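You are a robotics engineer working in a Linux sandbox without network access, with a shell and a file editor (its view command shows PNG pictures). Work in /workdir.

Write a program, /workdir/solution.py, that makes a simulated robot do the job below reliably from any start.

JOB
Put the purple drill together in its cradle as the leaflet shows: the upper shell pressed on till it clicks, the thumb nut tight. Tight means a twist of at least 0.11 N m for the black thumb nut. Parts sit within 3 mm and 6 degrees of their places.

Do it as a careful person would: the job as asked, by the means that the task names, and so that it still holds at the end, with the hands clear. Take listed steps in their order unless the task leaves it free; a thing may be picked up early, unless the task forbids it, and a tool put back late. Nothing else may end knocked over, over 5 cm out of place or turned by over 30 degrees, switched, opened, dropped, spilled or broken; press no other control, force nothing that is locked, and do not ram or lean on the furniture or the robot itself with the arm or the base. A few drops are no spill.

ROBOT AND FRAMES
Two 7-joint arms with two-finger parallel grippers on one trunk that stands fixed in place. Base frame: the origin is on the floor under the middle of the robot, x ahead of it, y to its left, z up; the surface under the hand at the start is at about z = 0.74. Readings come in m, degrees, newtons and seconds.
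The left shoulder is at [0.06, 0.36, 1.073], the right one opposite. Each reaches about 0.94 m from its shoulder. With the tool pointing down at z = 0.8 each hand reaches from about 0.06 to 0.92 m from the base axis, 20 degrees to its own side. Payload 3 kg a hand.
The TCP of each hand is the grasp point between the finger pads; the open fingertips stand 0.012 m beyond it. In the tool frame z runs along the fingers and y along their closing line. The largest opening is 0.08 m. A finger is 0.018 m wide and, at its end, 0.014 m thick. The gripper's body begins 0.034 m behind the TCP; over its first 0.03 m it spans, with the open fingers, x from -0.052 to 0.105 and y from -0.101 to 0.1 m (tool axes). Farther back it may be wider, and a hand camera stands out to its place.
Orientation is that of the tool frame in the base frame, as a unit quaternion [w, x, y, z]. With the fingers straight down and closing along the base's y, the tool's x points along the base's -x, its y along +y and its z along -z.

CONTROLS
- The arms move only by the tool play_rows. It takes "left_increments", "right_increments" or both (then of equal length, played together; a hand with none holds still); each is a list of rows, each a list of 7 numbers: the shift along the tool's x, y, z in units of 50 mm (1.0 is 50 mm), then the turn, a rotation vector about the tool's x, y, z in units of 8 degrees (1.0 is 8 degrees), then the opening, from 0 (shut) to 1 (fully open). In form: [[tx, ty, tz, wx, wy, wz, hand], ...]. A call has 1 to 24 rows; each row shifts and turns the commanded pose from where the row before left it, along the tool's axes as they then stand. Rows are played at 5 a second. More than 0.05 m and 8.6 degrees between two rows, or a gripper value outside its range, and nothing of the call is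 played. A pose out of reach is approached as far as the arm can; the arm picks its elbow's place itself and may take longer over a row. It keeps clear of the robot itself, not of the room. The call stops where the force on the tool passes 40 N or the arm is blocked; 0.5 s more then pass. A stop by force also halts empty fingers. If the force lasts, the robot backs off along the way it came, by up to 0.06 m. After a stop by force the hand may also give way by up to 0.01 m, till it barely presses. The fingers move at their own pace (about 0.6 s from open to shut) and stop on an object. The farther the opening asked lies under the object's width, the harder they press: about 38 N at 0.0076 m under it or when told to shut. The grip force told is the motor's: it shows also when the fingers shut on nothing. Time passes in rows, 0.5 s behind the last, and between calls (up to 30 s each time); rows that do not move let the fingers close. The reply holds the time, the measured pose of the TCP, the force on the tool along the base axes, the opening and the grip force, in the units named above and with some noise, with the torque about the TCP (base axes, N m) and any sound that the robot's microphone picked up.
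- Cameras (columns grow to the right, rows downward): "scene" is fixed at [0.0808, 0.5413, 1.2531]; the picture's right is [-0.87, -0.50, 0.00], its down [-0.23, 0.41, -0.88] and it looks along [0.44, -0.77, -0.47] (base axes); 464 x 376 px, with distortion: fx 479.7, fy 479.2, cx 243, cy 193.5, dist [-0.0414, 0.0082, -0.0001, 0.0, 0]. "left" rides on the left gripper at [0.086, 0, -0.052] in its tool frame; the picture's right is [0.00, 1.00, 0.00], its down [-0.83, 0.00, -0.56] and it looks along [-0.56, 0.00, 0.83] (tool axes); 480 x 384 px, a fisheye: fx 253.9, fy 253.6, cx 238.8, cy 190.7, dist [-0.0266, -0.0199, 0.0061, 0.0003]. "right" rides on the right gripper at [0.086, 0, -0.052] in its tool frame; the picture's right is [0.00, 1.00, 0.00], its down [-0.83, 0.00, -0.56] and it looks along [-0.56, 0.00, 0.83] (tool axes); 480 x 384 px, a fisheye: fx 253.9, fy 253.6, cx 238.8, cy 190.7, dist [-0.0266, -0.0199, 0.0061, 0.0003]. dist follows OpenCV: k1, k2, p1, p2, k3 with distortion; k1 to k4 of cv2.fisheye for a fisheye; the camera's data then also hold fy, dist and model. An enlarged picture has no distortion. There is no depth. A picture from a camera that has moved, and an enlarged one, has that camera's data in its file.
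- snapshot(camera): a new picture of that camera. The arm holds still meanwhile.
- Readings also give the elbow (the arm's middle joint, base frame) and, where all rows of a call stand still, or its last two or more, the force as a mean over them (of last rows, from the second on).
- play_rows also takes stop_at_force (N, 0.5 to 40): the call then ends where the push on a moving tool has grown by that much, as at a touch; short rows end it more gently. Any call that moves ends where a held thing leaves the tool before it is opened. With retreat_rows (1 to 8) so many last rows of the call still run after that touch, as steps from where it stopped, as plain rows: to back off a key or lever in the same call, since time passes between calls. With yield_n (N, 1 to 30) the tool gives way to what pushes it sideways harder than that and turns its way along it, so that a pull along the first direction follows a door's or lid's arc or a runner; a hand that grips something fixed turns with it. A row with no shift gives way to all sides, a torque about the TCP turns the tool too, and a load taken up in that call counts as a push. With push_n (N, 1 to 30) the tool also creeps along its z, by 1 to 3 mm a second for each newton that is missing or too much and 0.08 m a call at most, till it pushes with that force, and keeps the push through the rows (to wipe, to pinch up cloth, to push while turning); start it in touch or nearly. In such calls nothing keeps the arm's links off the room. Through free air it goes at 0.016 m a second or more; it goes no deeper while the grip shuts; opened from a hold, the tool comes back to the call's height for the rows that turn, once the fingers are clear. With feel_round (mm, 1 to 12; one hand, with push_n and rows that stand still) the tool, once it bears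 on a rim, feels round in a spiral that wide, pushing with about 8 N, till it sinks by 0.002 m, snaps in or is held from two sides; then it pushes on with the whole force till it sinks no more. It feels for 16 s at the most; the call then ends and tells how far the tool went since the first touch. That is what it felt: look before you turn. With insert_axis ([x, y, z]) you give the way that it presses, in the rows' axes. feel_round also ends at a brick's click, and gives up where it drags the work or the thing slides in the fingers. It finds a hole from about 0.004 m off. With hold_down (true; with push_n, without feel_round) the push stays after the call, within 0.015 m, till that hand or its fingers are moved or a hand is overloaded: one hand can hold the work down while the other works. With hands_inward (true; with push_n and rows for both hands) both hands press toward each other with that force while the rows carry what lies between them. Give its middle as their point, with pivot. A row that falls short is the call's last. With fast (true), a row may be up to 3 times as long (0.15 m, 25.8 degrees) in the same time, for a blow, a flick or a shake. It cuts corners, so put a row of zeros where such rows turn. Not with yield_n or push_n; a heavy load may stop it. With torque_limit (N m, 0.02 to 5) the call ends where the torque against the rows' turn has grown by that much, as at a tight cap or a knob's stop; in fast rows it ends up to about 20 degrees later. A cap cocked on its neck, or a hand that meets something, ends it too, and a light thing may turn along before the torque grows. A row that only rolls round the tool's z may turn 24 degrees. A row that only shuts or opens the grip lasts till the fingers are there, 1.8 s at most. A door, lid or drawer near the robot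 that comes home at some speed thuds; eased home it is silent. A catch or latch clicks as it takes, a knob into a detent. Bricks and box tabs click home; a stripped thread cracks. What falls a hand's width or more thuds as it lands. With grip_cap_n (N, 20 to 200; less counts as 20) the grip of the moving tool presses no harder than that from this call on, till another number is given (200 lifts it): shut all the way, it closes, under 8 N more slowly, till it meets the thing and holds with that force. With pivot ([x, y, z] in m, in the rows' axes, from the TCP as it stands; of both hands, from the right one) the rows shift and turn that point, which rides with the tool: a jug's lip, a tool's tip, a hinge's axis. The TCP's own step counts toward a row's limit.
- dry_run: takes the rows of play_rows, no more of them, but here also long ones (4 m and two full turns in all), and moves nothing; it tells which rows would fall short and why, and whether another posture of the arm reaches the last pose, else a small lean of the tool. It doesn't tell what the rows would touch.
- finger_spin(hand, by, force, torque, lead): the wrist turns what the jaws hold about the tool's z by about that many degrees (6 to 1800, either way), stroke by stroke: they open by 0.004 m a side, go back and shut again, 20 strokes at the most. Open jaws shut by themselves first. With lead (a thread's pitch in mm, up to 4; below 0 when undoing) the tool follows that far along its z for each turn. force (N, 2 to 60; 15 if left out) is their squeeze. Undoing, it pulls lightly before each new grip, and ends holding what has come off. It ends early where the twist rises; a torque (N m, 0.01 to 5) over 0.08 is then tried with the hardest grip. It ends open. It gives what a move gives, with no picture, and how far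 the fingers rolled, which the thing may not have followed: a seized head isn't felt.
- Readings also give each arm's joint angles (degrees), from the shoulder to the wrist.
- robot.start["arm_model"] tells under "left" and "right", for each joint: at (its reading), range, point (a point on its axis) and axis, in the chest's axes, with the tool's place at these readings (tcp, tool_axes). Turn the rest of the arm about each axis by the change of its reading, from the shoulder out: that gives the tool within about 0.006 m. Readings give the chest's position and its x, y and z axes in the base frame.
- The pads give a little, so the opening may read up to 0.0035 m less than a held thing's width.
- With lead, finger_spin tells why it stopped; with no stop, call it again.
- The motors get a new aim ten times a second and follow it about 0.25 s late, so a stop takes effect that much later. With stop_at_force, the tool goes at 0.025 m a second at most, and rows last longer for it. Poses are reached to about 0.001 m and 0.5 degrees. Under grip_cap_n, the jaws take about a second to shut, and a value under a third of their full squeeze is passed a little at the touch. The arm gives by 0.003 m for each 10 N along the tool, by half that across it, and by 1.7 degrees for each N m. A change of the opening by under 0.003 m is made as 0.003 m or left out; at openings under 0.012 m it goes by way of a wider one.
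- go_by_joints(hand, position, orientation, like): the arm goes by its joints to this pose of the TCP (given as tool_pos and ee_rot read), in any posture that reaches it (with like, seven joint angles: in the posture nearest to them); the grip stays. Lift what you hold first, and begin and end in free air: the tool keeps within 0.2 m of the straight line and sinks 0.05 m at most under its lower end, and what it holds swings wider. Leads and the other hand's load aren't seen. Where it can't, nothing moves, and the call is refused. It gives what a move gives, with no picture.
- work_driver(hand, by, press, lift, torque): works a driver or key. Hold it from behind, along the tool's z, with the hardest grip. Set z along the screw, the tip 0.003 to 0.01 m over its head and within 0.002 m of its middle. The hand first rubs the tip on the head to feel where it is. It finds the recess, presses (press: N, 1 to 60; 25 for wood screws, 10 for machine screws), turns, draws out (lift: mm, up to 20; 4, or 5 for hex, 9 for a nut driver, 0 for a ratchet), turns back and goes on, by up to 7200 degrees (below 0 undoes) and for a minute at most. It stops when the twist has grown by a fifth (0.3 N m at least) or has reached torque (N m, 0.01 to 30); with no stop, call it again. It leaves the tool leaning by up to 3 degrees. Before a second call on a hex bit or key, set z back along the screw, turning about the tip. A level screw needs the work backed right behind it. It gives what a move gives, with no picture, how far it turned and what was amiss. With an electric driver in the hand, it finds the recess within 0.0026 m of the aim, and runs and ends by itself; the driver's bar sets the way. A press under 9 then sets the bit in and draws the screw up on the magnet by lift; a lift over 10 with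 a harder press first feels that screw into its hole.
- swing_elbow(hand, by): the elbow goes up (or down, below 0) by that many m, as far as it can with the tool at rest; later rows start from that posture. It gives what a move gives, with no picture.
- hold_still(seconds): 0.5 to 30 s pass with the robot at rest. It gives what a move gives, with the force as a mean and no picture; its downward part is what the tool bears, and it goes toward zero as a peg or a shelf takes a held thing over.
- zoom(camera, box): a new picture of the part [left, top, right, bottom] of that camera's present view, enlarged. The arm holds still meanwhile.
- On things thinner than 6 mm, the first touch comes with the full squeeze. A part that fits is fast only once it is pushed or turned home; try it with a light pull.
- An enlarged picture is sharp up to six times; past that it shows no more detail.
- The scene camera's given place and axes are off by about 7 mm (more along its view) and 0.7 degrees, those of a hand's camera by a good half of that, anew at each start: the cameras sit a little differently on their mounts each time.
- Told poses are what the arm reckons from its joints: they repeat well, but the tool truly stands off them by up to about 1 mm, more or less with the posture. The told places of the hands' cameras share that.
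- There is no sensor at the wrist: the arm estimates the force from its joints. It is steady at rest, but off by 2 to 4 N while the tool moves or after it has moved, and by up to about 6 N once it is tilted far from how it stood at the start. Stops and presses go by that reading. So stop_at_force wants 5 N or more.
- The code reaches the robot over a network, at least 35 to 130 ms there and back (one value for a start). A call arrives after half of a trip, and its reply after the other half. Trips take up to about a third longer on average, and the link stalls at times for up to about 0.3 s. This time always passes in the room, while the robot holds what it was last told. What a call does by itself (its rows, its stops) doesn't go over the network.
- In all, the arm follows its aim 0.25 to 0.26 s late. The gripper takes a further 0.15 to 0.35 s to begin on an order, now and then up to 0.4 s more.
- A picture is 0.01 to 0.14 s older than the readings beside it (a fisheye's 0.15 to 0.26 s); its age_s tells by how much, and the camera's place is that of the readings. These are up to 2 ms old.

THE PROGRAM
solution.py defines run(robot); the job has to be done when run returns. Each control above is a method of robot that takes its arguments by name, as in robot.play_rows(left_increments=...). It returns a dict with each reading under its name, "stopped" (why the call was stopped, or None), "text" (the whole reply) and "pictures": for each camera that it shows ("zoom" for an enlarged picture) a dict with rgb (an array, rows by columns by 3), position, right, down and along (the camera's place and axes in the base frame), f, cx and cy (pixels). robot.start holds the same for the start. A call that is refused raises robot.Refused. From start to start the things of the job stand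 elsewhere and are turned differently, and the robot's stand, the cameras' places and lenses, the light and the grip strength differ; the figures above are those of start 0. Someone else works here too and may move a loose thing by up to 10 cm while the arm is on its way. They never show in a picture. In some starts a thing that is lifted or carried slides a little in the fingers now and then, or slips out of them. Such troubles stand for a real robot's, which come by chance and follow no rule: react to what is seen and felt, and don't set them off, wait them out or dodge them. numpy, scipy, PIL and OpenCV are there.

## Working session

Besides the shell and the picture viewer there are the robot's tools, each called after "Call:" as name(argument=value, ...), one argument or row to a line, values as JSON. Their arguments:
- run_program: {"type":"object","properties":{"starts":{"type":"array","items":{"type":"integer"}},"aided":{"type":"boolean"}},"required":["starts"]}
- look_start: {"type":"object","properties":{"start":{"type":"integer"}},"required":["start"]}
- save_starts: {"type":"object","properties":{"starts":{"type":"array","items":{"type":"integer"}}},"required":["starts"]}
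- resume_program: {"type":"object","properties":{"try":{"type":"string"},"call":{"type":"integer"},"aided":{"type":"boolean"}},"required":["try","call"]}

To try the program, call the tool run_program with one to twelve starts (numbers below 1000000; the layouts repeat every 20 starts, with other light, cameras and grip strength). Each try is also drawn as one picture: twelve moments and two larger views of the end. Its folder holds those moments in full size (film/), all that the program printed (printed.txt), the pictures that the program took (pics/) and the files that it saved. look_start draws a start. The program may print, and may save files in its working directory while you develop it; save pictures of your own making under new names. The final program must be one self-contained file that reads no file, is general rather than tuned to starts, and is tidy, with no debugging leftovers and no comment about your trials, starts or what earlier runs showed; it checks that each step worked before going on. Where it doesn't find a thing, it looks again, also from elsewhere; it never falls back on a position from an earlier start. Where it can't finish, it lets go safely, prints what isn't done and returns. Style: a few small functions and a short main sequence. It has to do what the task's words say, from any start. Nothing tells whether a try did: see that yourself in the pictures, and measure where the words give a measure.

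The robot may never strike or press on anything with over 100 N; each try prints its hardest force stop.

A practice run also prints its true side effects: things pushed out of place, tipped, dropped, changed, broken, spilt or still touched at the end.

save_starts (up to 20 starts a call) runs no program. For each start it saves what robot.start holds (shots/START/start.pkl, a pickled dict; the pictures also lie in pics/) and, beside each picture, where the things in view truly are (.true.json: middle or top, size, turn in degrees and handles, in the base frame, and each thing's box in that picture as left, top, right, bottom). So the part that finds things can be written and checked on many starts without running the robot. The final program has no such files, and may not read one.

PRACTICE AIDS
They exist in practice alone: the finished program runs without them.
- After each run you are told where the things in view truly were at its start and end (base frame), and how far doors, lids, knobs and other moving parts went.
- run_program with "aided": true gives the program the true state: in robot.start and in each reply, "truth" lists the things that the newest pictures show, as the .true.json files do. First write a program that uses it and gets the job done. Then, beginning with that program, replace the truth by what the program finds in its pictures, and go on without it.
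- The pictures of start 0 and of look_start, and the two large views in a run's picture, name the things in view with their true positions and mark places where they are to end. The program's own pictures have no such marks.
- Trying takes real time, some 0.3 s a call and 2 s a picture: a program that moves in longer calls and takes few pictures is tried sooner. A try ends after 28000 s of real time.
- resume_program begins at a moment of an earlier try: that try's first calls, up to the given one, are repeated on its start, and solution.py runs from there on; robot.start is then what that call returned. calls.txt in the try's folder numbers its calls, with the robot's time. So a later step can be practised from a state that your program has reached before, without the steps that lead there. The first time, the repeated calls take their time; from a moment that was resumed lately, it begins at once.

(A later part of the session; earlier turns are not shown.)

```bash
cd /workdir && cat src/e_bench.py
```

```text
# ---------------------------------------------------------------- the bench

class Bench:
    """The two arms and all that is known about the things on the table."""

    def __init__(self, robot):
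        self.robot = robot
        self.arms = [Arm(robot, 'right'), Arm(robot, 'left')]
        self.parts = drill_parts()
        self.table = 740.0
        self.shell = self.stand = None
        self.clutter = np.zeros((0, 3))

    def things(self, but=(), shell=True):
        known = [(LOWER_SHELL, self.shell if shell else None), (STAND, self.stand)]
        known += [(part.shape, part.pose) for part in self.parts if part not in but]
        return [(shape, pose) for shape, pose in known if pose is not None]

    def solids(self, *but, shell=True):
        return [solid for shape, pose in self.things(but, shell) for solid in shape.at(pose)]

    def points(self, *but):
        points = np.vstack([np.zeros((0, 3)), *(moved(pose, shape.skin) for shape, pose in self.things(but))])
        return thinned(points[points[:, 2] > self.table + 2])

    def outlook(self, part):
        """The points on all other things as they will stand at this part's turn."""
        earlier = self.parts[:self.parts.index(part)]
        seated = [moved(self.shell @ frame(*other.seat), other.shape.skin) for other in earlier]
        return thinned(np.vstack([self.points(part, *earlier), *seated]))

    def upright(self, shape):
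        return frame(z=self.table - shape.bottom(np.eye(4)))

    def stands(self, part, pose):
        """Whether the part would stand upright on the table at this pose."""
        return tilt_of(pose) < 1 and part.shape.bottom(pose) < self.table + 3.5

    def borne(self, part, pose):
        """Whether the table or some other thing would bear the part at this pose."""
        gap = part.shape.bottom(pose) - self.table
        others = KDTree(np.vstack([self.points(part), self.clutter]))
        return gap > -2.5 and (gap < 3.5 or others.query(moved(pose, part.shape.skin))[0].min() < 6)

    def nearer_arm(self, place):
        return min(self.arms, key=lambda arm: norm(place[:2] - arm.shoulder[:2]) + 100 * arm.sign)

    def park(self, arm):
        home = tool_pose((400, 450 * arm.sign, self.table + 330), -90 * arm.sign)
        if apart(arm.pose, home)[0] > 20:
            self.glide(arm, home)
            if not arm.raise_elbow():
                arm.unwind()

    def travel(self, arm, goal):
        """Take the hand to goal, with the other one out of its way."""
        self.park(next(other for other in self.arms if other is not arm))
        self.glide(arm, goal)
        if not arm.raise_elbow():
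            self.park(arm)
            self.glide(arm, goal)
            arm.raise_elbow()

    def glide(self, arm, goal):
        """Go up, across and down, no higher than the things on the way make it necessary."""
        boxes = hand_boxes(max(arm.opening, arm.grip))
        if arm.load:
            corners = moved(arm.held, arm.load.shape.corners)
            boxes = np.vstack([boxes, np.c_[corners.min(0), corners.max(0)].ravel()])
        points = np.vstack([self.points(arm.load), self.clutter])
        routes = []
        for rise, back in product((0, 15, 30, 50, 80, 120), (0, 100)):
            top = max(arm.aim[2, 3], goal[2, 3]) + rise
            first, last = (arm.drawn_in(raised(pose, top - pose[2, 3]), 5) for pose in (arm.aim, goal))
            way = arm.line(first, last, 10)
            stops = [first, frame(x=-back) @ way[len(way) // 2], last]
            way = [first, *arm.line(*stops[:2], 15), *arm.line(*stops[1:], 15)]
            high = points[points[:, 2] > top - 150]
            routes.append((min(self.room(pose, boxes, high) for pose in way), stops))
            if routes[-1][0] > 12:
                break
        first, middle, last = max(routes, key=lambda route: route[0])[1]
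        for leg in [first], [middle, last], [goal]:
            if max(apart(arm.aim, leg[-1])) > 1:
                arm.go(leg)

    def room(self, tool, boxes, points):
        """How much room these boxes about the tool have, to the table and to these points."""
        return min(clearance(tool, boxes, points), 2 * (extents(tool, boxes)[0][:, 2].min() - self.table))

    def look_at(self, arm, points, yaw, slant, distance):
        """A view of these points, with the hand turned inward by yaw and the camera at a slant to the vertical."""
        turn = tool_pose((0, 0, 0), -arm.sign * yaw) @ frame(ry=22 - slant)
        back, middle = -(turn @ frame(ry=-22))[:3, 2], (points.min(0) + points.max(0)) / 2
        for farther in range(0, 200, 20):
            tool = arm.drawn_in(frame(*middle + (distance + farther) * back) @ turn @ frame(*-arm.mount[:3, 3]), 35)
            if clearance(tool, hand_boxes(80), self.clutter) > 12:
                break
        self.travel(arm, tool)
        return arm.look(points)

    def look_down(self, arm, place, reach=200, height=400):
        """A view of the table around this place, taken from straight above."""
        out = place[:2] - arm.shoulder[:2]
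        yaw = min(180, 195 - arm.sign * np.degrees(np.arctan2(out[1], out[0])))
        return self.look_at(arm, box(-reach, reach, -reach, reach, 0, 0) + [*place[:2], self.table], yaw, 0, height)

    def survey(self, shift=(0, 0)):
        """Views that cover the part of the table which the arms reach."""
        right, left = self.arms
        tiles = [(left, 470, 330), (left, 770, 330), (right, 470, -230), (right, 470, -510),
                 (right, 770, -510), (right, 770, -230), (right, 770, 50), (right, 470, 50)]
        return [self.look_down(arm, np.add((x, y), shift)) for arm, x, y in tiles]

    def charts(self, views):
        return [Chart(view, self.table) for view in views]

    def calibrate(self, arm):
        """See the empty shell from all round, to learn its place and the camera's place on the hand."""
        points = moved(self.shell, LOWER_SHELL.points[LOWER_SHELL.points[:, 2] < 1])
        points = np.vstack([points, moved(self.shell, np.array([*STUD, 30]))])
        views = [self.look_at(arm, points, yaw, slant, 205)
                 for yaw, slant in ((180, -3), (170, 30), (100, 5), (80, 40), (0, 15), (-10, 45), (-55, 25))]
        pose, merit = calibrated(arm, views, self.shell)
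        if merit < 0.5:
            raise Mishap(f'the {arm.side} camera did not make out the lower shell')
        arm.shell = self.shell = pose
        self.table = pose[2, 3] - SHELL_HEIGHT

    def explore(self):
        """Find the cradle, the parts and whatever else stands about."""
        for arm in self.arms:
            arm.raise_elbow()
        for shift in (0, 0), (-60, 90), (40, -90):
            views = self.survey(shift)
            matches = search(LOWER_SHELL, [self.upright(LOWER_SHELL)], self.charts(views), [], slack=(6, 6, 8, 0.3, 0.3, 5))
            if matches:
                break
        else:
            raise Mishap('the cradle was not found')
        self.shell = raised(matches[0][1], self.table + SHELL_HEIGHT - matches[0][1][2, 3])
        self.clutter = clutter(self.charts(views), self.solids(), self.table, self.shell[0, 3] + 120)
        right, left = self.arms
        self.calibrate(left)
        self.calibrate(right)
        left.agree_with(right)
        charts = self.charts(views)
        for part in sorted(self.parts, key=lambda part: -part.shape.length):
            part.pose = self.spot(part, charts)
        for part in self.parts:
            if part.pose is None:
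                self.find(part)
        self.clutter = clutter(charts, self.solids(), self.table, self.shell[0, 3] + 120)

    def spot(self, part, charts, guesses=()):
        """Where these charts show the part standing upright on the table (the slider in its stand), or None."""
        shape, stand = part.shape, self.stand
        if shape is SLIDER:
            shape, self.stand = SLIDER_IN_STAND, None
        matches = search(shape, [self.upright(shape)], charts, self.solids(part), guesses)
        self.stand = matches[0][1] if matches and shape is SLIDER_IN_STAND else stand
        return matches[0][1] if matches else None

    def sweeps(self, part):
        """Views of the place where the part was, then of the whole table."""
        if part.pose is not None:
            yield [self.look_down(self.nearer_arm(part.pose[:3, 3]), part.pose[:3, 3])]
        for shift in (-50, 80), (30, -70):
            yield self.survey(shift)

    def find(self, part):
        """Search for the part, however it may lie, on the table or on the drill."""
        rests = [raised(rest, self.table) for rest in part.rests()]
        guesses = [] if part.pose is None else [(0, part.pose)]
        for charts in map(self.charts, self.sweeps(part)):
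            if part.shape is SLIDER:
                self.spot(part, charts)
            matches, places = search(part.shape, at_any_height(rests), charts, self.solids(part), slack=ANY_HEIGHT), []
            for _, pose in matches[:1] + guesses + matches[1:]:
                if all(norm(pose[:2, 3] - place[:2]) > 25 for place in places):
                    places.append(pose[:3, 3])
            if any(self.identify(part, place, rests) for place in places[:4]):
                return
            guesses = []
        raise Mishap(f'the {part.name} was not found')

    def identify(self, part, place, rests):
        """See this place from three sides. If the part is there, note how it lies."""
        arm, reach = self.nearer_arm(place), part.shape.length / 2 + 30
        around = box(-reach, reach, -reach, reach, 0, 0) + place
        views = [self.look_down(arm, place, reach + 10, 250), *(self.look_at(arm, around, yaw, 28, 215) for yaw in (110, 0))]
        poses = recognise(part.shape, rests, self.charts(views), self.solids(part), [] if part.pose is None else [part.pose])
        pose = next((pose for pose in poses if self.borne(part, pose)), None)
        if pose is None:
            return False
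        pose = min((pose @ same for same in part.likenesses()), key=tilt_of)
        up = np.eye(3)[np.abs(pose[2, :3]).argmax()] * np.sign(pose[2, :3])
        if pose[2, :3] @ up > np.cos(np.radians(5)):
            pose = pose @ frame(0, 0, 0, *np.degrees(np.cross(up, pose[2, :3])))
            gap = part.shape.bottom(pose) - self.table
            pose = raised(pose, -gap if gap < 1.2 else 0)
        part.pose, part.upset = pose, not self.stands(part, pose)
        return True

    def locate(self, part):
        """Measure the part from close above, and search for it if it is no longer as it was."""
        was = part.pose
        if not part.upset:
            view = self.look_down(self.nearer_arm(was[:3, 3]), was[:3, 3], part.shape.length / 2 + 35, 240)
            pose = self.spot(part, self.charts([view]), [was, was @ frame(rz=180)])
            if pose is not None and apart(was, pose)[0] < 15:
                part.pose = pose
                return
        self.find(part)


def calibrated(arm, views, pose):
    """Correct the camera's place on the hand by its views of the lower shell. Returns the shell's pose and the merit."""
    shifts = sorted(product(range(-18, 19, 2), range(-18, 19, 2), range(-24, 25, 4)), key=norm)
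    seemed = [best_fit(LOWER_SHELL, [frame(*view.pose[:3, :3] @ shift) @ pose for shift in shifts], view,
                       (8, 8, 8, 0.5, 0.5, 1.5), step=2.5)[0] for view in views]

    def misfit(v):
        gaps = [(view.told @ frame(*v[6:]) @ inv(view.pose) @ seen - pose @ frame(*v[:6]))[:3, 3]
                for view, seen in zip(views, seemed)]
        return np.r_[np.ravel(gaps), v / [9, 9, 3, 0.01, 0.01, 0.01, 4, 4, 8, 0.4, 0.4, 0.4]]

    best = least_squares(misfit, np.zeros(12), loss='soft_l1').x
    arm.camera_error = frame(*best[6:])
    return fit(LOWER_SHELL, pose @ frame(*best[:6]), views, (3, 3, 3, 0.3, 0.3, 1), width=2, calibrate=True)


# ---------------------------------------------------------------- choosing a grip

RELEASE = 6
HEMMED_IN = 70
RELEASE_LEANS = np.array([DOWN @ frame(ry=pitch) @ frame(rx=roll) for pitch in range(-24, 73, 3) for roll in range(-30, 31, 6)])


@dataclass
class Plan:
    """The arm takes the part with the tool at grip (in the part's frame) and lets go lift above goal.

    Only a grip that is square to the part's faces is good enough for seating it.
    A push takes the part to goal as well, with the shut fingers starting at grip.
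    """
    cost: float
    arm: Arm
    grip: np.ndarray
    width: float
    square: bool = False
    opening: float = None
    goal: np.ndarray = None
    lift: float = 0
    action: str = 'seat'


@cache
def upright_holds(bench, part):
    """Every way in which an arm could hold the upright part, the plainest first."""
    found = []
    for grip in part.grips:
        slides = np.unique(grip.slide * np.linspace(-1, 1, 5))
        for flip, pitch, roll, depth, slide in product((0, 180), range(-30, 31, 6), range(-24, 25, 6), grip.depths, slides):
            skew = 0 if grip.round else np.radians(abs(roll))
            if depth - grip.width / 2 * np.tan(skew) < 3:
                continue
            pivot = 0 if grip.round else depth / 2
            tool = (frame(*grip.point, rz=grip.yaw + flip) @ DOWN @ frame(z=pivot, rx=roll)
                    @ frame(x=slide, z=-pivot, ry=pitch) @ frame(z=depth - 12))
            cost = (grip.cost + 0.7 * abs(pitch) + 1.2 * abs(roll) + 60 * skew + 2 * abs(slide)
                    + min(6, 3 * (grip.depths[0] - depth)))
            width = grip.width * np.cos(skew) + depth * np.sin(skew)
            found += [Plan(cost + 3 * (arm.sign + 1), arm, tool, width, skew == 0) for arm in bench.arms]
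    return sorted(found, key=lambda plan: plan.cost)


def pinch(shape, tool):
    """The tool centred on what lies between its pads, and the width of that; None if the pads would not hold it."""
    points = moved(inv(tool), shape.skin)
    points = points[(np.abs(points[:, 0]) < 10) & (np.abs(points[:, 2]) < 13)]
    core = points[(np.abs(points[:, 0]) < 7) & (points[:, 2] < 10)]
    if len(core) < 10 or not np.ptp(points[:, 1]) - 0.4 < np.ptp(core[:, 1]) < 70:
        return None
    low, high = core[:, 1].min(), core[:, 1].max()
    pads = core[core[:, 1] < low + 0.7], core[core[:, 1] > high - 0.7]
    if min(map(len, pads)) < 6 or norm((pads[0].mean(0) - pads[1].mean(0))[::2]) > 3:
        return None
    return tool @ frame(y=(low + high) / 2), high - low


def righting(part, grip, width):
    """The most nearly upright way to put the part down from this grip: its cost, its pose over height 0, and the fall."""
    downs = inv(RELEASE_LEANS)[:, :3, 2] * -1
    hand = np.vstack([box(*limits) for limits in hand_boxes(width + RELEASE)])
    lowest = (moved(inv(grip), part.shape.corners) @ downs.T).max(0)
    lifts = np.maximum(0, (hand @ downs.T).max(0) + 2.5 - lowest)
    ups = np.array([(inv(grip) @ same)[:3, 2] for same in part.likenesses()])
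    tilts = np.degrees(np.arccos(np.clip((ups @ -downs.T).max(0), -1, 1)))
    costs = tilts + 1.5 * lifts + 4 * np.maximum(0, lifts - 8) + 4 * (1 - downs[:, 2])
    best = costs.argmin()
    return costs[best], raised(RELEASE_LEANS[best], lowest[best]) @ inv(grip), lifts[best]


@cache
def righting_holds(bench, part, up):
    """Every way to hold the part when this direction of it points up; first those that set it most nearly upright."""
    up, found, lines = np.array(up) / norm(up), [], []
    level = [axis for axis in np.eye(3) if abs(axis @ up) < 0.7]
    for line in level + [moved(frame(0, 0, 0, *axis * roll), np.cross(axis, up)) for axis in level for roll in (0, -22, 22)]:
        if abs(line @ up) < 0.45 and all(abs(line @ other) < 0.99 * norm(line) for other in lines):
            lines.append(line / norm(line))
    for line, side in product(lines, (1, -1)):
        square = np.eye(4)
        across = np.cross(up, side * line) / norm(np.cross(up, line))
        square[:3, :3] = np.array([across, side * line, np.cross(across, side * line)]).T
        points = moved(inv(square), part.shape.corners)
        low, high = points.min(0), points.max(0)
        for x, tip, pitch in product(np.linspace(low[0] + 6, high[0] - 6, 5), np.linspace(low[2] + 7, high[2] - 1, 5),
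                                     range(-24, 49, 6)):
            held = pinch(part.shape, square @ frame(x, 0, tip - 9 * np.sin(np.radians(abs(pitch))), ry=pitch) @ frame(z=-12))
            if held:
                cost = righting(part, *held)[0] + 0.15 * abs(pitch) + (norm(held[0][:3, 3]) / 8) ** 2
                found += [Plan(cost + 3 * (arm.sign + 1), arm, *held) for arm in bench.arms]
    found.sort(key=lambda plan: plan.cost)
    return [replace(plan, cost=0.6 * (plan.cost - found[0].cost)) for plan in found]


def holds(bench, part):
    if tilt_of(part.pose) < 1:
        return upright_holds(bench, part)
    return righting_holds(bench, part, tuple(part.pose[2, :3].round(2)))


def strain(bench, arm, tool):
    """What it costs to be at the limit of the arm's reach, or close to the clutter."""
    if not arm.reaches(tool):
        return np.inf
    return (0.5 * max(0, 35 - arm.spare_reach(tool)) + 0.3 * max(0, arm.wrist_yaw(tool)[1] - 135)
            + np.interp(clearance(tool, hand_boxes(50), bench.clutter), (0, 1, 3, 8), (300, 40, 15, 0)))


def mistrust(part, arm, grip):
    """What it costs to try again what has been tried on this part in vain."""
    return 10 * sum(other is arm and max(apart(tried, grip)) < 15 for other, tried in part.tried_grips) ** 2


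def taking(bench, plan, part, pose, points):
    """The plan, with the opening that gets the fingers round the part at this pose."""
    tool = pose @ plan.grip
    if (not plan.arm.reaches(tool) or bench.room(tool, hand_boxes(plan.width + 3), points) < 0.3
            or clearance(plan.grip, hand_boxes(plan.width + 2), part.shape.skin, 1) < 0.2):
        return replace(plan, cost=np.inf)
    spare, side = max((min(side, bench.room(tool, hand_boxes(plan.width + 2 * side), points)), side)
                      for side in (6, 4, 2.5, 1.5))
    cost = (strain(bench, plan.arm, tool) + 3 * max(0, 4 - spare) ** 2 + apart(plan.arm.pose, tool)[1] / 40
            + mistrust(part, plan.arm, plan.grip))
    return replace(plan, cost=plan.cost + cost, opening=plan.width + 2 * side)


def leaving(bench, plan, goal, drop, points):
    """The plan, with the least height over goal at which the fingers can let go."""
    cost = strain(bench, plan.arm, goal @ plan.grip)
    for lift in range(drop + 1) if cost < np.inf else ():
        if bench.room(raised(goal, lift) @ plan.grip, hand_boxes(plan.width + RELEASE), points) > 1.2:
            return replace(plan, cost=plan.cost + cost + 1.5 * lift, goal=goal, lift=lift)
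    return replace(plan, cost=np.inf)


def cheapest(plans, step, limit=np.inf):
    """The best that step makes of these plans, which come in the order of their costs."""
    best = Plan(np.inf, None, None, 0)
    for plan in plans:
        if plan.cost >= min(best.cost, limit):
            break
        best = min(best, step(plan), key=lambda plan: plan.cost)
    return best


def easiest(bench, part, points, limit=np.inf):
    """The easiest way to take the part from among these points."""
    return cheapest(holds(bench, part), lambda plan: taking(bench, plan, part, part.pose, points), limit)


def seating(bench, plan, part, points):
    if plan.cost == np.inf or not plan.square:
        return replace(plan, cost=np.inf)
    seats = [plan.arm.shell @ frame(*part.seat, rz=turn) for turn in part.turns]
    seats = sorted(seats, key=lambda seat: plan.arm.wrist_yaw(seat @ plan.grip)[1])[:6]
    return min((leaving(bench, plan, seat, part.drop, points) for seat in seats), key=lambda plan: plan.cost)


def free_places(bench, part, points):
    """Bare places on the mat where the part could be set down, the handiest first."""
    places = np.mgrid[440:700:20, -460:460:20].reshape(2, -1).T
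    space = KDTree(np.vstack([points, bench.clutter])[:, :2]).query(places)[0] - part.shape.length / 2
    cost = (norm(places - bench.shell[:2, 3], axis=1) + 0.5 * norm(places - part.pose[:2, 3], axis=1)
            + 20 * np.maximum(0, 45 - space))
    return places[np.argsort(cost)[:64:8]]


def setting_aside(bench, plan, part):
    """The plan, ending at a free place: as nearly upright as it can, and so that the part is easy to seat from there."""
    now, later = bench.points(part), bench.outlook(part)
    second = cheapest(upright_holds(bench, part), lambda plan: seating(bench, plan, part, later))
    rest, fall = bench.upright(part.shape), 0
    if bench.room(rest @ plan.grip, hand_boxes(plan.width + RELEASE), np.zeros((0, 3))) < 1 or tilt_of(plan.grip) < 135:
        _, rest, fall = righting(part, plan.grip, plan.width)
        rest = frame(*-rest[:2, 3], bench.table + fall) @ rest

    def cost(goal):
        again = taking(bench, second, part, goal, later).cost if tilt_of(goal) < 1 and second.arm else 0
        return (min(1000, leaving(bench, replace(plan, cost=0), goal, 3, now).cost) + min(200, again)
                + 0.003 * norm(lean_of(goal @ plan.grip)) * plan.arm.wrist_yaw(goal @ plan.grip)[1])

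    goals = [frame(*place, rz=yaw) @ rest for place in free_places(bench, part, np.vstack([now, later]))
             for yaw in range(0, 360, 30)]
    return replace(plan, goal=min(goals, key=cost), action='set down')


@cache
def fingertip_stances(bench):
    """Ways to hold the shut fingers, each with its lowest tip at the origin, the plainest first."""
    found = []
    for side, yaw, pitch, roll in product((0, 9, -9), range(0, 360, 30), (0, 15, -15, 30, -30, 42), (0, 10, -10, 20, -20)):
        tool = frame(y=side, rz=yaw) @ DOWN @ frame(ry=pitch) @ frame(rx=roll) @ frame(z=-12)
        tool = raised(tool, -extents(tool, hand_boxes(0)[:6])[0][:, 2].min())
        cost = 0.5 * abs(pitch) + 0.8 * abs(roll) + 8 * bool(yaw % 90) + 3 * abs(side)
        found += [Plan(cost + 3 * (arm.sign + 1), arm, tool, 0, action='push') for arm in bench.arms]
    return sorted(found, key=lambda plan: plan.cost)


def pushing_along(bench, plan, part, way, distance, points):
    """The plan, with the fingers placed to push the part so far in this level direction."""
    boxes, body = hand_boxes(0), moved(part.pose, part.shape.skin)
    middle, bottom, top = body.mean(0), body[:, 2].min(), body[:, 2].max()
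    behind = middle[:2] + way * (((body - middle)[:, :2] @ way).min() - 20)
    for height in bottom + 3, (bottom + top) / 2, (bottom + 3 * top) / 4:
        tool = frame(*behind, height, rz=np.degrees(np.arctan2(way[1], way[0]))) @ plan.grip
        if plan.arm.spare_reach(tool) < -15 or bench.room(tool, boxes[6:], points) < -15:
            continue
        for _ in range(5):
            tool = frame(*way * (clearance(tool, boxes[:6], body) - 3)) @ tool
        gap, path = clearance(tool, boxes[:6], body), [frame(*way * gone) @ tool for gone in np.linspace(0, distance + 3, 5)]
        head_on = (gap - clearance(frame(*2 * way) @ tool, boxes[:6], body)) / 2
        if (2 < clearance(tool, boxes, body) <= gap < 4 and head_on > 0.7 and plan.arm.reaches(tool)
                and all(bench.room(pose, boxes, points) > 2 for pose in [*path, raised(tool, 25)])):
            grip = inv(part.pose) @ tool
            cost = (max(strain(bench, plan.arm, pose) for pose in path) + 0.5 * (height - bottom) + 50 * (1 - head_on)
                    + 3 * mistrust(part, plan.arm, grip))
            return replace(plan, cost=plan.cost + cost, grip=grip, goal=frame(*distance * way) @ part.pose)
    return replace(plan, cost=np.inf)


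def pushing(bench, part, limit):
    """The best push that makes a hemmed-in part easier to take, or None."""
    if part.shape.bottom(part.pose) > bench.table + 1.5:
        return None
    points, later, best = bench.points(part), bench.outlook(part), Plan(min(limit, 200), None, None, 0)
    body = thinned(moved(part.pose, part.shape.skin), (4, 4, 500))[:, :2]
    obstacles = np.vstack([points, bench.clutter])
    obstacles = KDTree(obstacles[obstacles[:, 2] > part.shape.bottom(part.pose) + 3, :2])
    gap = min(4, obstacles.query(body)[0].min() - 1.5)
    axis = part.pose[:2, np.abs(part.pose[2, :3]).argmin()]
    heading = np.degrees(np.arctan2(axis[1], axis[0]))
    for way in ring(0, 0, 0, 1, heading, heading + 360)[:-1:2, :2]:
        for distance in 25, 45, 70, 100, 150:
            if any(obstacles.query(body + gone * way)[0].min() < gap for gone in range(5, distance + 10, 5)):
                break
            goal, spare = frame(*distance * way) @ part.pose, best.cost - 0.1 * distance
            after = cheapest(holds(bench, part)[::3], lambda plan: taking(bench, plan, part, goal, later), min(spare, 70))
            if after.cost > spare or goal[0, 3] < 400:
                continue
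            push = cheapest(fingertip_stances(bench), lambda plan: pushing_along(bench, plan, part, way, distance, points))
            if push.cost > 200:
                break
            best = min(best, replace(push, cost=0.5 * push.cost + 0.1 * distance + after.cost), key=lambda plan: plan.cost)
    return best if best.arm else None


def choose(bench, part, seat):
    """The best thing to do with the part: take it to its seat if it may go there, or to a free place, or push it free."""
    points, plans = bench.points(part), holds(bench, part)
    first = easiest(bench, part, points)
    push = first.cost > HEMMED_IN and pushing(bench, part, first.cost)
    if push:
        return push
    if first.cost == np.inf:
        raise Mishap(f'there is no way to grip the {part.name}')
    if seat and tilt_of(part.pose) < 1:
        limit = first.cost + cheapest(plans, lambda plan: seating(bench, plan, part, points)).cost + 35
        direct = cheapest(plans, lambda plan: seating(bench, taking(bench, plan, part, part.pose, points), part, points), limit)
        if direct.cost < limit:
            return direct
    return setting_aside(bench, first, part)


def in_the_way(bench):
    """A part to move first: one that would be hemmed in at its turn, or a neighbour that hems it in."""
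    loose = [part for part in bench.parts if not part.seated]
    for part in loose:
        wanted = min(200, easiest(bench, part, bench.outlook(part), 90).cost - 35)
        if wanted < 5:
            continue
        if easiest(bench, part, bench.points(part), wanted).cost < wanted:
            return part
        for other in loose:
            if (other is not part and apart(other.pose, part.pose)[0] < 200
                    and easiest(bench, part, bench.points(part, other), wanted).cost < min(wanted, HEMMED_IN)
                    and easiest(bench, other, bench.points(other), HEMMED_IN).cost < HEMMED_IN):
                return other
        if wanted == 200 and pushing(bench, part, wanted):
            return part
    return None
```

```bash
cd /workdir && cat src/f_job.py; cat src/z_dev.py; cat tmp/drag.py tmp/drop2.py
```

```text
# ---------------------------------------------------------------- moving a part

def sight(bench, arm, part):
    """Measure the part once more, with the hand already over it. Returns the view."""
    was = part.pose
    view = arm.look(moved(was, part.shape.skin), 22)
    poses = [frame(*shift) @ was for shift in sorted(product(np.arange(-15, 16, 1.5), repeat=2), key=norm)]
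    pose, merit = best_fit(part.shape, poses, view, ON_TABLE, bench.solids(part), step=2)
    if merit < 0.3 or apart(was, pose)[0] > 5:
        raise Mishap(f'the {part.name} is not where it was')
    part.pose = pose
    return view


def reach_for(arm, tool, approach):
    """Bring the fingers in gently from a little way off."""
    arm.settle(approach)
    if arm.feel(tool, 5, 9) or apart(arm.pose, tool)[0] > 2.5:
        raise Mishap('the fingers met something on their way in')
    arm.settle(tool)


def take(bench, part, plan):
    """Grip the part as planned, measure how it sits in the fingers, and lift it."""
    arm, others, tilt = plan.arm, bench.solids(part), 0.3 if plan.square else 5
    arm.grip = min(80, plan.opening)
    bench.travel(arm, part.pose @ plan.grip @ frame(z=-55))
    views = [sight(bench, arm, part)]
    reach_for(arm, part.pose @ plan.grip, part.pose @ plan.grip @ frame(z=-30))
    views.append(arm.look(moved(part.pose, part.shape.skin)))
    part.pose = fit(part.shape, part.pose, views, (1.5, 1.5, 1, tilt, tilt, 2), others, 1.2)[0]
    arm.load, arm.held = part, inv(plan.grip)
    arm.set_grip(0)
    view = arm.look(moved(part.pose, part.shape.skin))
    arm.width = arm.opening
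    if abs(arm.opening + 1 - plan.width) > (3 if plan.square else 5):
        let_go(arm, plan.opening)
        raise Mishap(f'the fingers did not close on the {part.name}')
    part.pose = fit(part.shape, part.pose, [view], (1.5, 1.5, 0.1, tilt, tilt, 2), others, 1.2)[0]
    arm.held = inv(view.tool) @ part.pose
    seems, arm.plainness = fit(part.shape, part.pose, [view], IN_HAND, others, 0.5, axes=view.tool)
    arm.seemed = inv(view.tool) @ seems
    arm.go([raised(arm.aim, 45)])
    check_hold(arm)


def check_hold(arm):
    if abs(arm.opening - arm.width) > 3:
        raise Mishap(f'the {arm.load.name} slipped out of the fingers')


def measure_hold(bench, arm):
    """See whether the load has slid in the fingers, and note where it now sits. Returns False if that stays unknown."""
    shape, others = arm.load.shape, bench.solids(arm.load)
    view = arm.look(moved(arm.pose @ arm.held, shape.skin), 30)
    check_hold(arm)
    slides = sorted(product(range(-7, 8), range(-4, 10), range(-15, 16, 3)), key=norm)
    for swing in 0, 22, -22, 44, -44:
        poses = [view.tool @ frame(x, 0, z + 7, ry=swing + ry) @ frame(z=-7) @ arm.seemed for x, z, ry in slides]
        seems, merit = best_fit(shape, poses, view, IN_HAND, others, axes=view.tool)
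        if merit > 0.8 * arm.plainness:
            if seen_shift(shape, view.tool @ arm.seemed, seems, view, others) > (0.8 if shape is UPPER_SHELL else 1.2):
                seems = inv(view.tool) @ seems
                arm.held, arm.seemed = seems @ inv(arm.seemed) @ arm.held, seems
            return True
    return False


def as_planned(plan):
    return max(apart(plan.grip, inv(plan.arm.held))) < 3


def let_go(arm, opening):
    """Open the fingers this far and draw them back."""
    arm.set_grip(opening)
    arm.rest()
    arm.load = None
    arm.go([arm.aim @ frame(z=-20), raised(arm.aim @ frame(z=-20), 30)])


def set_down(bench, part, plan):
    arm = plan.arm
    bench.travel(arm, raised(plan.goal, 30) @ inv(arm.held))
    if measure_hold(bench, arm) and not as_planned(plan):
        plan = setting_aside(bench, replace(plan, grip=inv(arm.held)), part)
        bench.travel(arm, raised(plan.goal, 30) @ inv(arm.held))
    arm.feel(raised(plan.goal, 0.3) @ inv(arm.held), 4, 8)
    check_hold(arm)
    let_go(arm, plan.width + RELEASE)
    part.pose = plan.goal
    if bench.stands(part, part.pose):
        part.upset, part.tried_grips = False, part.tried_grips[:-1]


def set_aside(bench, part, plan):
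    take(bench, part, plan)
    set_down(bench, part, plan)


def nudge(bench, part, plan):
    """Push the part over the mat with the shut fingers."""
    arm, start, end = plan.arm, part.pose @ plan.grip, plan.goal @ plan.grip
    way = (end - start)[:3, 3] / apart(start, end)[0]
    arm.grip = 0
    bench.travel(arm, raised(start, 30))
    reach_for(arm, start, raised(start, 25))
    arm.feel(frame(*3 * way) @ end, 5, 11)
    arm.go([frame(*-5 * way) @ arm.aim, frame(*-5 * way) @ raised(arm.aim, 45)])
    part.pose = plan.goal


def recover(bench):
    """Lift the hands clear of the table, and put down what they still hold."""
    for arm in bench.arms:
        arm.rest()
        part, arm.aim, arm.width = arm.load, arm.pose, arm.opening
        if part:
            part.pose = frame(*(arm.pose @ arm.held)[:2, 3]) @ bench.upright(part.shape)
            arm.load = part if arm.opening > 2 else None
        arm.move(raised(arm.aim, max(0, bench.table + 130 - arm.aim[2, 3])))
        if arm.load:
            set_down(bench, part, setting_aside(bench, Plan(0, arm, inv(arm.held), arm.opening + 1), part))


# ---------------------------------------------------------------- seating a part

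def sight_seat(bench, part, plan):
    """The plan, with its goal corrected by what the camera sees of the lower shell when the empty hand is over the seat."""
    arm = plan.arm
    arm.grip = plan.width + RELEASE
    bench.travel(arm, raised(plan.goal, part.entry + 12) @ plan.grip)
    view = arm.look(ring(*plan.goal[:2, 3], arm.shell[2, 3], max(55, part.shape.length / 2)))
    shell = fit(LOWER_SHELL, arm.shell, [view], (0.7, 0.7, 0.4, 0.08, 0.08, 0.3), bench.solids(shell=False), 0.8)[0]
    return replace(plan, goal=shell @ inv(arm.shell) @ plan.goal)


def allow_for_slide(bench, part, plan):
    """The plan, made good for the way in which the part now sits in the fingers."""
    if measure_hold(bench, plan.arm):
        anew = leaving(bench, replace(plan, grip=inv(plan.arm.held)), plan.goal, part.drop + 1, bench.points(part))
        if anew.cost < np.inf or as_planned(plan):
            return anew if anew.cost < np.inf else plan
    raise Mishap(f'the {part.name} has slid too far in the fingers')


def lower(bench, part, plan):
    """Lower the load into its seat. Where it meets a rim, try again a little to the side."""
    arm, goal = plan.arm, plan.goal
    for x, y in [(0, 0), (0, 0), *ring(0, 0, 0, 0.9)[:-1:10, :2], *ring(0, 0, 0, 1.7)[:-1:5, :2]]:
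        there, lift = frame(x, y) @ goal, max(plan.lift, part.proud)
        arm.settle(raised(there, part.entry + 2) @ inv(arm.held), moved(arm.held, part.shape.corners), 0.3)
        arm.move(raised(there, lift) @ inv(arm.held), step=2, stop_at_force=11 if part.shape is NUT else 7)
        check_hold(arm)
        height = (arm.pose @ arm.held - goal)[2, 3]
        if height < lift + 3:
            return
        arm.go([raised(arm.aim, part.entry + 4 - height)])
        plan = allow_for_slide(bench, part, plan)
    raise Mishap(f'the {part.name} did not go in')


def inspect(bench, arm, part):
    """Measure the part where it should now sit."""
    seat = arm.shell @ frame(*part.seat)
    view = arm.look(moved(seat, part.shape.skin), 16)
    poses = [raised(seat, z) @ frame(rx=rx, ry=ry)
             for z, rx, ry in product(range(14), *[(0, -5, 5, -10, 10, -15, 15)] * 2)]
    part.pose, merit = best_fit(part.shape, poses, view, (0.7, 0.7, 3, 3, 3, 1.5), bench.solids(part))
    if merit < 0.25:
        raise Mishap(f'the {part.name} is not seen in its seat')


def sits(part, shell, proud):
    """Whether the part lies in its seat, or no higher over it than proud."""
    offs = [unframe(inv(shell @ frame(*part.seat)) @ part.pose @ same) for same in part.likenesses()]
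    return any(norm(off[:2]) < 2.5 and -2.5 < off[2] < proud + 2 and norm(off[3:5]) < 5 and abs(off[5]) < 8 for off in offs)


def upright_tool(bench, point, opening):
    """The arm and the upright tool pose that best suit this point of the lower shell's frame."""
    points, boxes = bench.points(), hand_boxes(opening)
    choices = [(arm, tool_pose(moved(arm.shell, point), yaw)) for arm in bench.arms for yaw in range(0, 360, 15)]
    return min(choices, key=lambda choice: strain(bench, *choice) + 0.05 * choice[0].wrist_yaw(choice[1])[1]
               + 2 * choice[0].sign - min(5, bench.room(raised(choice[1], 2), boxes, points)))


def press(bench, point, force):
    """Press down with the shut fingers on this point of the lower shell's frame. Returns the arm that did it."""
    arm, tool = upright_tool(bench, np.add(point, (0, 0, 12)), 0)
    arm.grip = 0
    bench.travel(arm, raised(tool, 25))
    arm.go([raised(tool, 5)])
    arm.move(raised(tool, -6 - 0.4 * force), step=1.2, stop_at_force=force)
    arm.go([raised(tool, 40)])
    return arm


def put_in(bench, part, plan):
    """Carry the part to its seat and see that it is down in it; if it is not, give it a light push."""
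    arm = plan.arm
    take(bench, part, plan)
    bench.travel(arm, raised(plan.goal, part.entry + 12) @ inv(arm.held))
    lower(bench, part, allow_for_slide(bench, part, plan))
    part.pose = plan.goal
    let_go(arm, plan.width + RELEASE)
    inspect(bench, arm, part)
    if not sits(part, arm.shell, part.proud) and not part.proud:
        points = moved(inv(arm.shell) @ part.pose, part.shape.skin)
        arm = press(bench, points[points[:, 2] > points[:, 2].max() - 2].mean(0), 9)
        inspect(bench, arm, part)
    if not sits(part, arm.shell, part.proud):
        raise Mishap(f'the {part.name} is not down in its seat')


def place(bench, part):
    """Get the part into its seat, first moving it or others aside where that is needed."""
    for _ in range(20):
        mover = next((other for other in bench.parts if other.upset), None) or in_the_way(bench) or part
        was_upset = mover.upset
        bench.locate(mover)
        if mover is part and sits(part, bench.shell, part.proud):
            break
        if was_upset and not mover.upset:
            continue
        mover.upset = True
        plan = choose(bench, mover, seat=mover is part)
        mover.tried_grips += ((plan.arm, plan.grip),)
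        if plan.action == 'seat':
            put_in(bench, part, sight_seat(bench, part, plan))
            break
        (nudge if plan.action == 'push' else set_aside)(bench, mover, plan)
    else:
        raise Mishap(f'the {part.name} could not be got ready to go in')
    part.pose, part.upset, part.seated = bench.shell @ frame(*part.seat), False, True


# ---------------------------------------------------------------- closing the drill

def press_shut(bench, shell):
    """Press on the upper shell till it clicks, and see that it is down."""
    for point, force in product(((-5, 15, 22), (-18, -30, 22), (-10, 62, 28)), (30, 37)):
        arm = press(bench, point, force)
        inspect(bench, arm, shell)
        if any(ear.heard_click for ear in bench.arms) and sits(shell, arm.shell, 0):
            return
    raise Mishap('the upper shell did not click')


def tighten(bench, nut):
    """Spin the nut down its stud till it is tight."""
    arm, tool = upright_tool(bench, np.add(nut.seat, (0, 0, 11)), 34)
    arm.grip, tight = 34, False
    bench.travel(arm, raised(tool, 30))
    for torque in [0.18] * 6 + [0.14] * 2:
        inspect(bench, arm, nut)
        height = (nut.pose - arm.shell)[2, 3] - nut.seat[2]
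        if tight and height < 2.5:
            return arm.go([raised(arm.aim, 40)])
        arm.settle(raised(tool, max(0, height - 1)))
        arm.note(bench.robot.finger_spin(hand=arm.side, by=900, force=15, torque=torque, lead=0.8))
        arm.aim, tight = arm.pose, 'torque asked' in (arm.reply['stopped'] or '')
    raise Mishap('the thumb nut did not get tight')


def withdraw(bench):
    recover(bench)
    for arm in bench.arms:
        bench.park(arm)


def attempt(bench, step, *parts):
    """Do the step, getting clear and starting it again after each mishap. Returns whether it was done."""
    for mishaps in range(8):
        try:
            if mishaps:
                recover(bench)
            step(bench, *parts)
            return True
        except (Mishap, bench.robot.Refused) as mishap:
            print('Mishap:', mishap)
    return False


def run(robot):
    bench = Bench(robot)
    *inner, shell, holder, nut = bench.parts
    steps = [('find the cradle and the parts', Bench.explore),
             *[(f'put in the {part.name}', place, part) for part in inner],
             ('put on the upper shell', place, shell), ('press it shut', press_shut, shell),
             ('put on the bit holder', place, holder), ('put on the thumb nut', place, nut), ('tighten it', tighten, nut)]
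    try:
        while steps and attempt(bench, *steps[0][1:]):
            steps.pop(0)
    finally:
        attempt(bench, withdraw)
        print('Not done: ' + ', '.join(step[0] for step in steps) if steps else 'The drill is together.')


# ======== development wrapper (not part of the final program)
import time as _t, pickle as _pk, functools as _ft, traceback as _tb
_L=open('log.txt','w'); _S=dict(n=0,truth={},depth=0,bench=None,t0=_t.time(),k=0)
np.set_printoptions(precision=1,suppress=True,linewidth=200)
def _log(*a): print('  '*_S['depth']+' '.join(str(x) for x in a),file=_L,flush=True)
_KEY={'gearbox':('drill gearbox',(0,0,0)),'motor':('drill motor',(0,0,0)),'trigger switch':('trigger switch',(14,0,0)),'direction slider':('direction slider',(0,0,0)),'speed board':('speed control board',(0,0,0)),'work light':('work light',(5,0,0)),'contact block':('contact block',(0,-7.5,0)),'upper shell':('upper drill shell',(0,0,14.5)),'bit holder':('bit holder',(0,0,0)),'thumb nut':('black thumb nut',(0,0,0))}
def _p(pose): return None if pose is None else unframe(pose)
def _tr(part,pose):
    k,o=_KEY[part.name]; t=_S['truth'].get(k)
    if t is None or pose is None: return ''
    return f"err {moved(pose,np.array(o,float))-1000*np.array(t['centre'])} yaw {(np.degrees(np.arctan2(pose[1,0],pose[0,0]))-t['yaw']+180)%360-180:.1f} tilt {t['tilt']}"
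class _Rb:
    def __init__(s,r): s.r=r; s.start=r.start; s.Refused=r.Refused
    def __getattr__(s,name):
        f=getattr(s.r,name)
        def g(**k):
            _S['n']+=1; rep=f(**k)
            if rep.get('truth'):
                tr=rep['truth']; tr=tr['things'] if isinstance(tr,dict) else tr
                _S['truth'].update({t['name']:t for t in tr})
            o={a:b for a,b in k.items() if 'increments' not in a and a not in('seconds','camera','box','insert_axis') and name!='swing_elbow'}
            extra=[l for l in rep['text'].split('\n') if any(w in l.lower() for w in('heard',))]
            if rep['stopped'] or (o and name!='dry_run') or extra:
                sd='left' if 'left_increments' in k or k.get('hand')=='left' else 'right'
                _log(f"#{_S['n']}",name,o,'STOP:',rep['stopped'] and rep['stopped'].split('): ')[-1][:70],'F',rep.get(sd+'_wrist_force'),'pos',rep.get(sd+'_tool_pos'),'op',rep.get(sd+'_opening'),extra)
                if 'feel_round' in k or name=='finger_spin': _log('    TEXT',' | '.join(l for l in rep['text'].split('\n') if not l.startswith(('left_','right_','chest','clock')))[:600])
            return rep
        return g
def _wrap(name,after=None,owner=None):
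    f=getattr(owner,name) if owner else globals()[name]
    def g(*a,**k):
        if not after: _log(f"#{_S['n']} [{_t.time()-_S['t0']:.0f}s]",name,*[x.name for x in a if isinstance(x,Part)]); _S['depth']+=1
        try: r=f(*a,**k)
        except Mishap as e:
            if not after: _log('!!',type(e).__name__,e)
            raise
        finally:
            if not after: _S['depth']-=1
        if after: after(r,*a,**k)
        return r
    setattr(owner,name,g) if owner else globals().__setitem__(name,g)
def _overlay(view,shape,poses):
    im=np.clip(view.image,0,255).astype(np.uint8)[:,:,::-1].copy()
    for p,c in zip(poses,[(255,255,0),(0,0,255)]):
        P,_=shape.edges_from(moved(inv(p),view.pose[:3,3]))
        for u in np.round(view.pixels(moved(p,P))).astype(int):
            if (u>=0).all() and u[0]<im.shape[1] and u[1]<im.shape[0]: im[u[1],u[0]]=c
    return im
def _fit(r,shape,pose,views,slack,*a,**k):
    _S.setdefault('fits',[]).append(r); _S['view']=views[-1]
    if slack is ON_TABLE or slack is ANY_HEIGHT or _S.get('quiet'): return
    nm=[n for n,v in globals().items() if v is shape][0]; _S['k']+=1
    _log(f"#{_S['n']} fit{_S['k']}",nm,'moved',unframe(inv(pose)@r[0]),f'merit {r[1]:.2f}')
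    cv2.imwrite(f"fit{_S['k']:03d}.jpg",_overlay(views[-1],shape,[r[0]]),[1,92])
def _search(r,shape,*a,**k):
    nm=[n for n,v in globals().items() if v is shape][0]
    _log(f"#{_S['n']} search",nm,[(round(float(m),2),_p(p)[[0,1,5]]) for m,p in r[:3]])
def _desc(p):
    z=p.grip[:3,:3].T@[0,0,-1]
    return f'{p.arm.side} cost {p.cost:.0f} pitch {np.degrees(np.arcsin(z[0])):.0f} roll {np.degrees(np.arcsin(z[1])):.0f} w {p.width:.0f} open {p.opening or 0:.0f} lift {p.lift} {p.action} goal {_p(p.goal)}'
def _quiet(name,owner):
    f=getattr(owner,name)
    def g(*a,**k):
        _S['quiet']=True
        try: return f(*a,**k)
        finally: _S['quiet']=False
    setattr(owner,name,g)
_wrap('fit',_fit); _wrap('search',_search); _quiet('calibrate',Bench)
_wrap('spot',lambda r,b,part,*a,**k:_log('spot',part.name,_p(r),_tr(part,r)),Bench)
_wrap('calibrate',lambda r,b,arm:_log('cal',arm.side,np.round(unframe(arm.camera_error),2).tolist(),np.round(unframe(arm.shell),2).tolist()),Bench)
_wrap('choose',lambda r,*a,**k:_log('plan',_desc(r)))
_wrap('settle',lambda r,arm,goal,*a,**k:_log(f"#{_S['n']} settle",unframe(inv(goal)@arm.pose)),Arm)
_wrap('take',lambda r,b,part,plan:_log('held vs plan',unframe(plan.grip@plan.arm.held),'opening',plan.arm.opening,_tr(part,part.pose)))
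def _insp(b,arm,part):
    _S['quiet']=True; _S['fits']=[]
    try: _in(b,arm,part)
    finally:
        _S['quiet']=False
        F=_S['fits']; _S['k']+=1; v=_S['view']; seat=arm.shell@frame(*part.seat)
        _log(f"#{_S['n']} inspect{_S['k']}",part.name,unframe(inv(seat)@part.pose),round(float(max(f[1] for f in F)),2),'' if sits(part,arm.shell,part.proud) else 'NOTSIT',_tr(part,part.pose))
        cv2.imwrite(f"fit{_S['k']:03d}.jpg",_overlay(v,part.shape,[part.pose]),[1,92])
_in=inspect; inspect=_insp
_wrap('raise_elbow',lambda r,arm:r or _log('FLIPPED',arm.reply[arm.side+'_joint angles']),Arm)
_wrap('lower',lambda r,b,part,plan:_log('lowered',unframe(inv(plan.goal)@plan.arm.pose@plan.arm.held),'lift',plan.lift))
for _n in 'place take put_in set_down nudge let_go recover press press_shut tighten withdraw'.split(): _wrap(_n)
_wrap('locate',None,Bench); _wrap('unwind',None,Arm)
_mh=measure_hold
def measure_hold(b,arm):
    was=arm.seemed; _S['quiet']=True; _S['fits']=[]
    try: r=_mh(b,arm)
    finally: _S['quiet']=False
    F=_S['fits']; _S['k']+=1; v=_S['view']; best=max(F,key=lambda f:f[1]+0.02*(f is F[0]))
    _log(f"#{_S['n']} hold{_S['k']}",('same' if arm.seemed is was else 'SLID') if r else 'SLID UNKNOWN',unframe(inv(v.tool)@best[0]@inv(was)),arm.load.name,'shift',round(float(seen_shift(arm.load.shape,v.tool@was,best[0],v,b.solids(arm.load))),2),[round(float(f[1]),2) for f in F],'op',round(arm.opening,1),'ratio',round(float(best[1]/arm.plainness),2))
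    cv2.imwrite(f"fit{_S['k']:03d}.jpg",_overlay(v,arm.load.shape,[v.tool@arm.seemed]),[1,92]); return r
_sg=sight
def sight(b,arm,part):
    was=part.pose; _S['quiet']=True; _S['fits']=[]
    try: return _sg(b,arm,part)
    finally:
        _S['quiet']=False; F=_S['fits']; _S['k']+=1; best=max(F,key=lambda f:f[1]+0.02*(f is F[0]))
        _log(f"#{_S['n']} sight{_S['k']}",unframe(inv(was)@best[0]),[round(float(f[1]),2) for f in F],_tr(part,best[0]))
        cv2.imwrite(f"fit{_S['k']:03d}.jpg",_overlay(_S['view'],part.shape,[best[0]]),[1,92])
_rg=recognise
def recognise(shape,rests,charts,others,guesses=()):
    _S['quiet']=True; _S['fits']=[]
    try: r=_rg(shape,rests,charts,others,guesses)
    finally: _S['quiet']=False
    R=r; r=R[0] if R else None
    _S['k']+=1; m=[f[1] for f in _S['fits'] if f[0] is r]
    _log(f"#{_S['n']} recognise{_S['k']}",_p(r),np.round(m,2).tolist())
    ims=[cv2.resize(_overlay(c.view,shape,[] if r is None else [r]),(400,400)) for c in charts]
    cv2.imwrite(f"fit{_S['k']:03d}.jpg",np.hstack(ims),[1,92]); return R
_wrap('identify',lambda r,b,part,*a:_log('FOUND' if r else 'not here',part.name,_p(part.pose),'tilt',part.pose is not None and round(tilt_of(part.pose)),'upset',part.upset,_tr(part,part.pose)),Bench)
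_wrap('find',None,Bench)
def _save(r,b,*a):
    st=dict(n=_S['n'],b={k:v for k,v in vars(b).items() if k not in('robot','arms','parts')},parts=[{k:v for k,v in vars(p).items() if k not in ('shape','grips','seat','entry','drop','turns','name','tried_grips')} for p in b.parts],
            arms=[{k:v for k,v in vars(a).items() if k not in('robot','reply','load')} for a in b.arms])
    _pk.dump(st,open(f"state{_S['n']:04d}.pkl",'wb')); _log('CHECKPOINT',_S['n'])
_wrap('place',_save); _wrap('explore',_save,Bench)
def _restore(robot,path):
    st=_pk.load(open(path,'rb')); b=Bench.__new__(Bench); vars(b).update(st['b']); b.robot=robot; b.parts=drill_parts(); b.arms=[]
    for p,v in zip(b.parts,st['parts']): vars(p).update(v)
    for v in st['arms']:
        a=Arm.__new__(Arm); vars(a).update(v); a.robot=robot; a.load=None; b.arms.append(a)
    _S['n']=st['n']; return b
_run=run
def run(robot):
    try: (globals().get('_resume') or _run)(_Rb(robot))
    except Exception: _log(_tb.format_exc()); print(_tb.format_exc()[-600:])
    _log('END',_S['n'],f"{_t.time()-_S['t0']:.0f}s")

def _resume(robot):
    b=_restore(robot,'/workdir/runs/029_start39/state0119.pkl')
    arm=b.arms[0]; G=b.parts[0]
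    for a in b.arms: a.rest(); a.aim=a.pose
    for force,yaw in ((6,15),(12,15),(20,15)):
        b.locate(G)
        top=moved(G.pose,np.array([-40,0,22.]))
        best=None
        for y,p in product(range(0,360,15),(12,18,24,30,-12,-18,-24,-30)):
            tool=frame(rz=y)@DOWN@frame(ry=p)@frame(z=-12)
            tool=frame(*top)@raised(tool,-extents(tool,hand_boxes(0)[:6])[0][:,2].min())
            c=strain(b,arm,tool)+abs(p)+(100 if b.room(raised(tool,2),hand_boxes(0)[6:],b.points())<2 else 0)
            if best is None or c<best[0]: best=(c,tool,y,p)
        tool=best[1]; _log('stance',best[0],best[2:]); arm.grip=0
        b.travel(arm,raised(tool,25)); arm.go([raised(tool,6)])
        arm.move(raised(tool,-8),step=1,stop_at_force=force); r=arm.rest(); _log('F',r['right_wrist_force'],unframe(arm.pose)[:3]-tool[:3,3])
        arm.move(raised(arm.aim,-0.03*force),step=1); r=arm.rest(); _log('F',r['right_wrist_force'],unframe(arm.pose)[:3]-tool[:3,3])
        way=-G.pose[:3,0]
        for k in range(2):
            arm.move(frame(*10*way)@arm.aim,step=3); r=arm.rest(); _log('F',r['right_wrist_force'],unframe(arm.pose)[:3]-tool[:3,3])
        arm.go([raised(arm.aim,40)]); G.upset=True; b.locate(G)

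_put=put_in; _done=set()
def put_in(b,part,plan):
    i=b.parts.index(part); arm=plan.arm
    key=int(round(b.shell[0,3]/50))+int(round(b.shell[1,3]/50))
    sel=_S.setdefault('sel',[(2,5,9),(3,4,8),(0,6,9),(1,3,5)][int(abs(b.parts[7].pose[0,3]+b.parts[7].pose[1,3])/7)%4])
    if i not in sel or i in _done: return _put(b,part,plan)
    _done.add(i); rng=np.random.default_rng(i)
    p=setting_aside(b,plan,part)
    b.travel(arm,raised(p.goal,60)@inv(arm.held))
    arm.go([arm.aim@(frame(rx=25) if i<2 else frame(ry=58))])
    if i==0: arm.go([raised(arm.aim,50)@frame(rx=30)])
    _log('NOTE drop',part.name)
    arm.set_grip(80); arm.rest(); arm.set_grip(0); arm.rest()
    raise Mishap('test drop')
```

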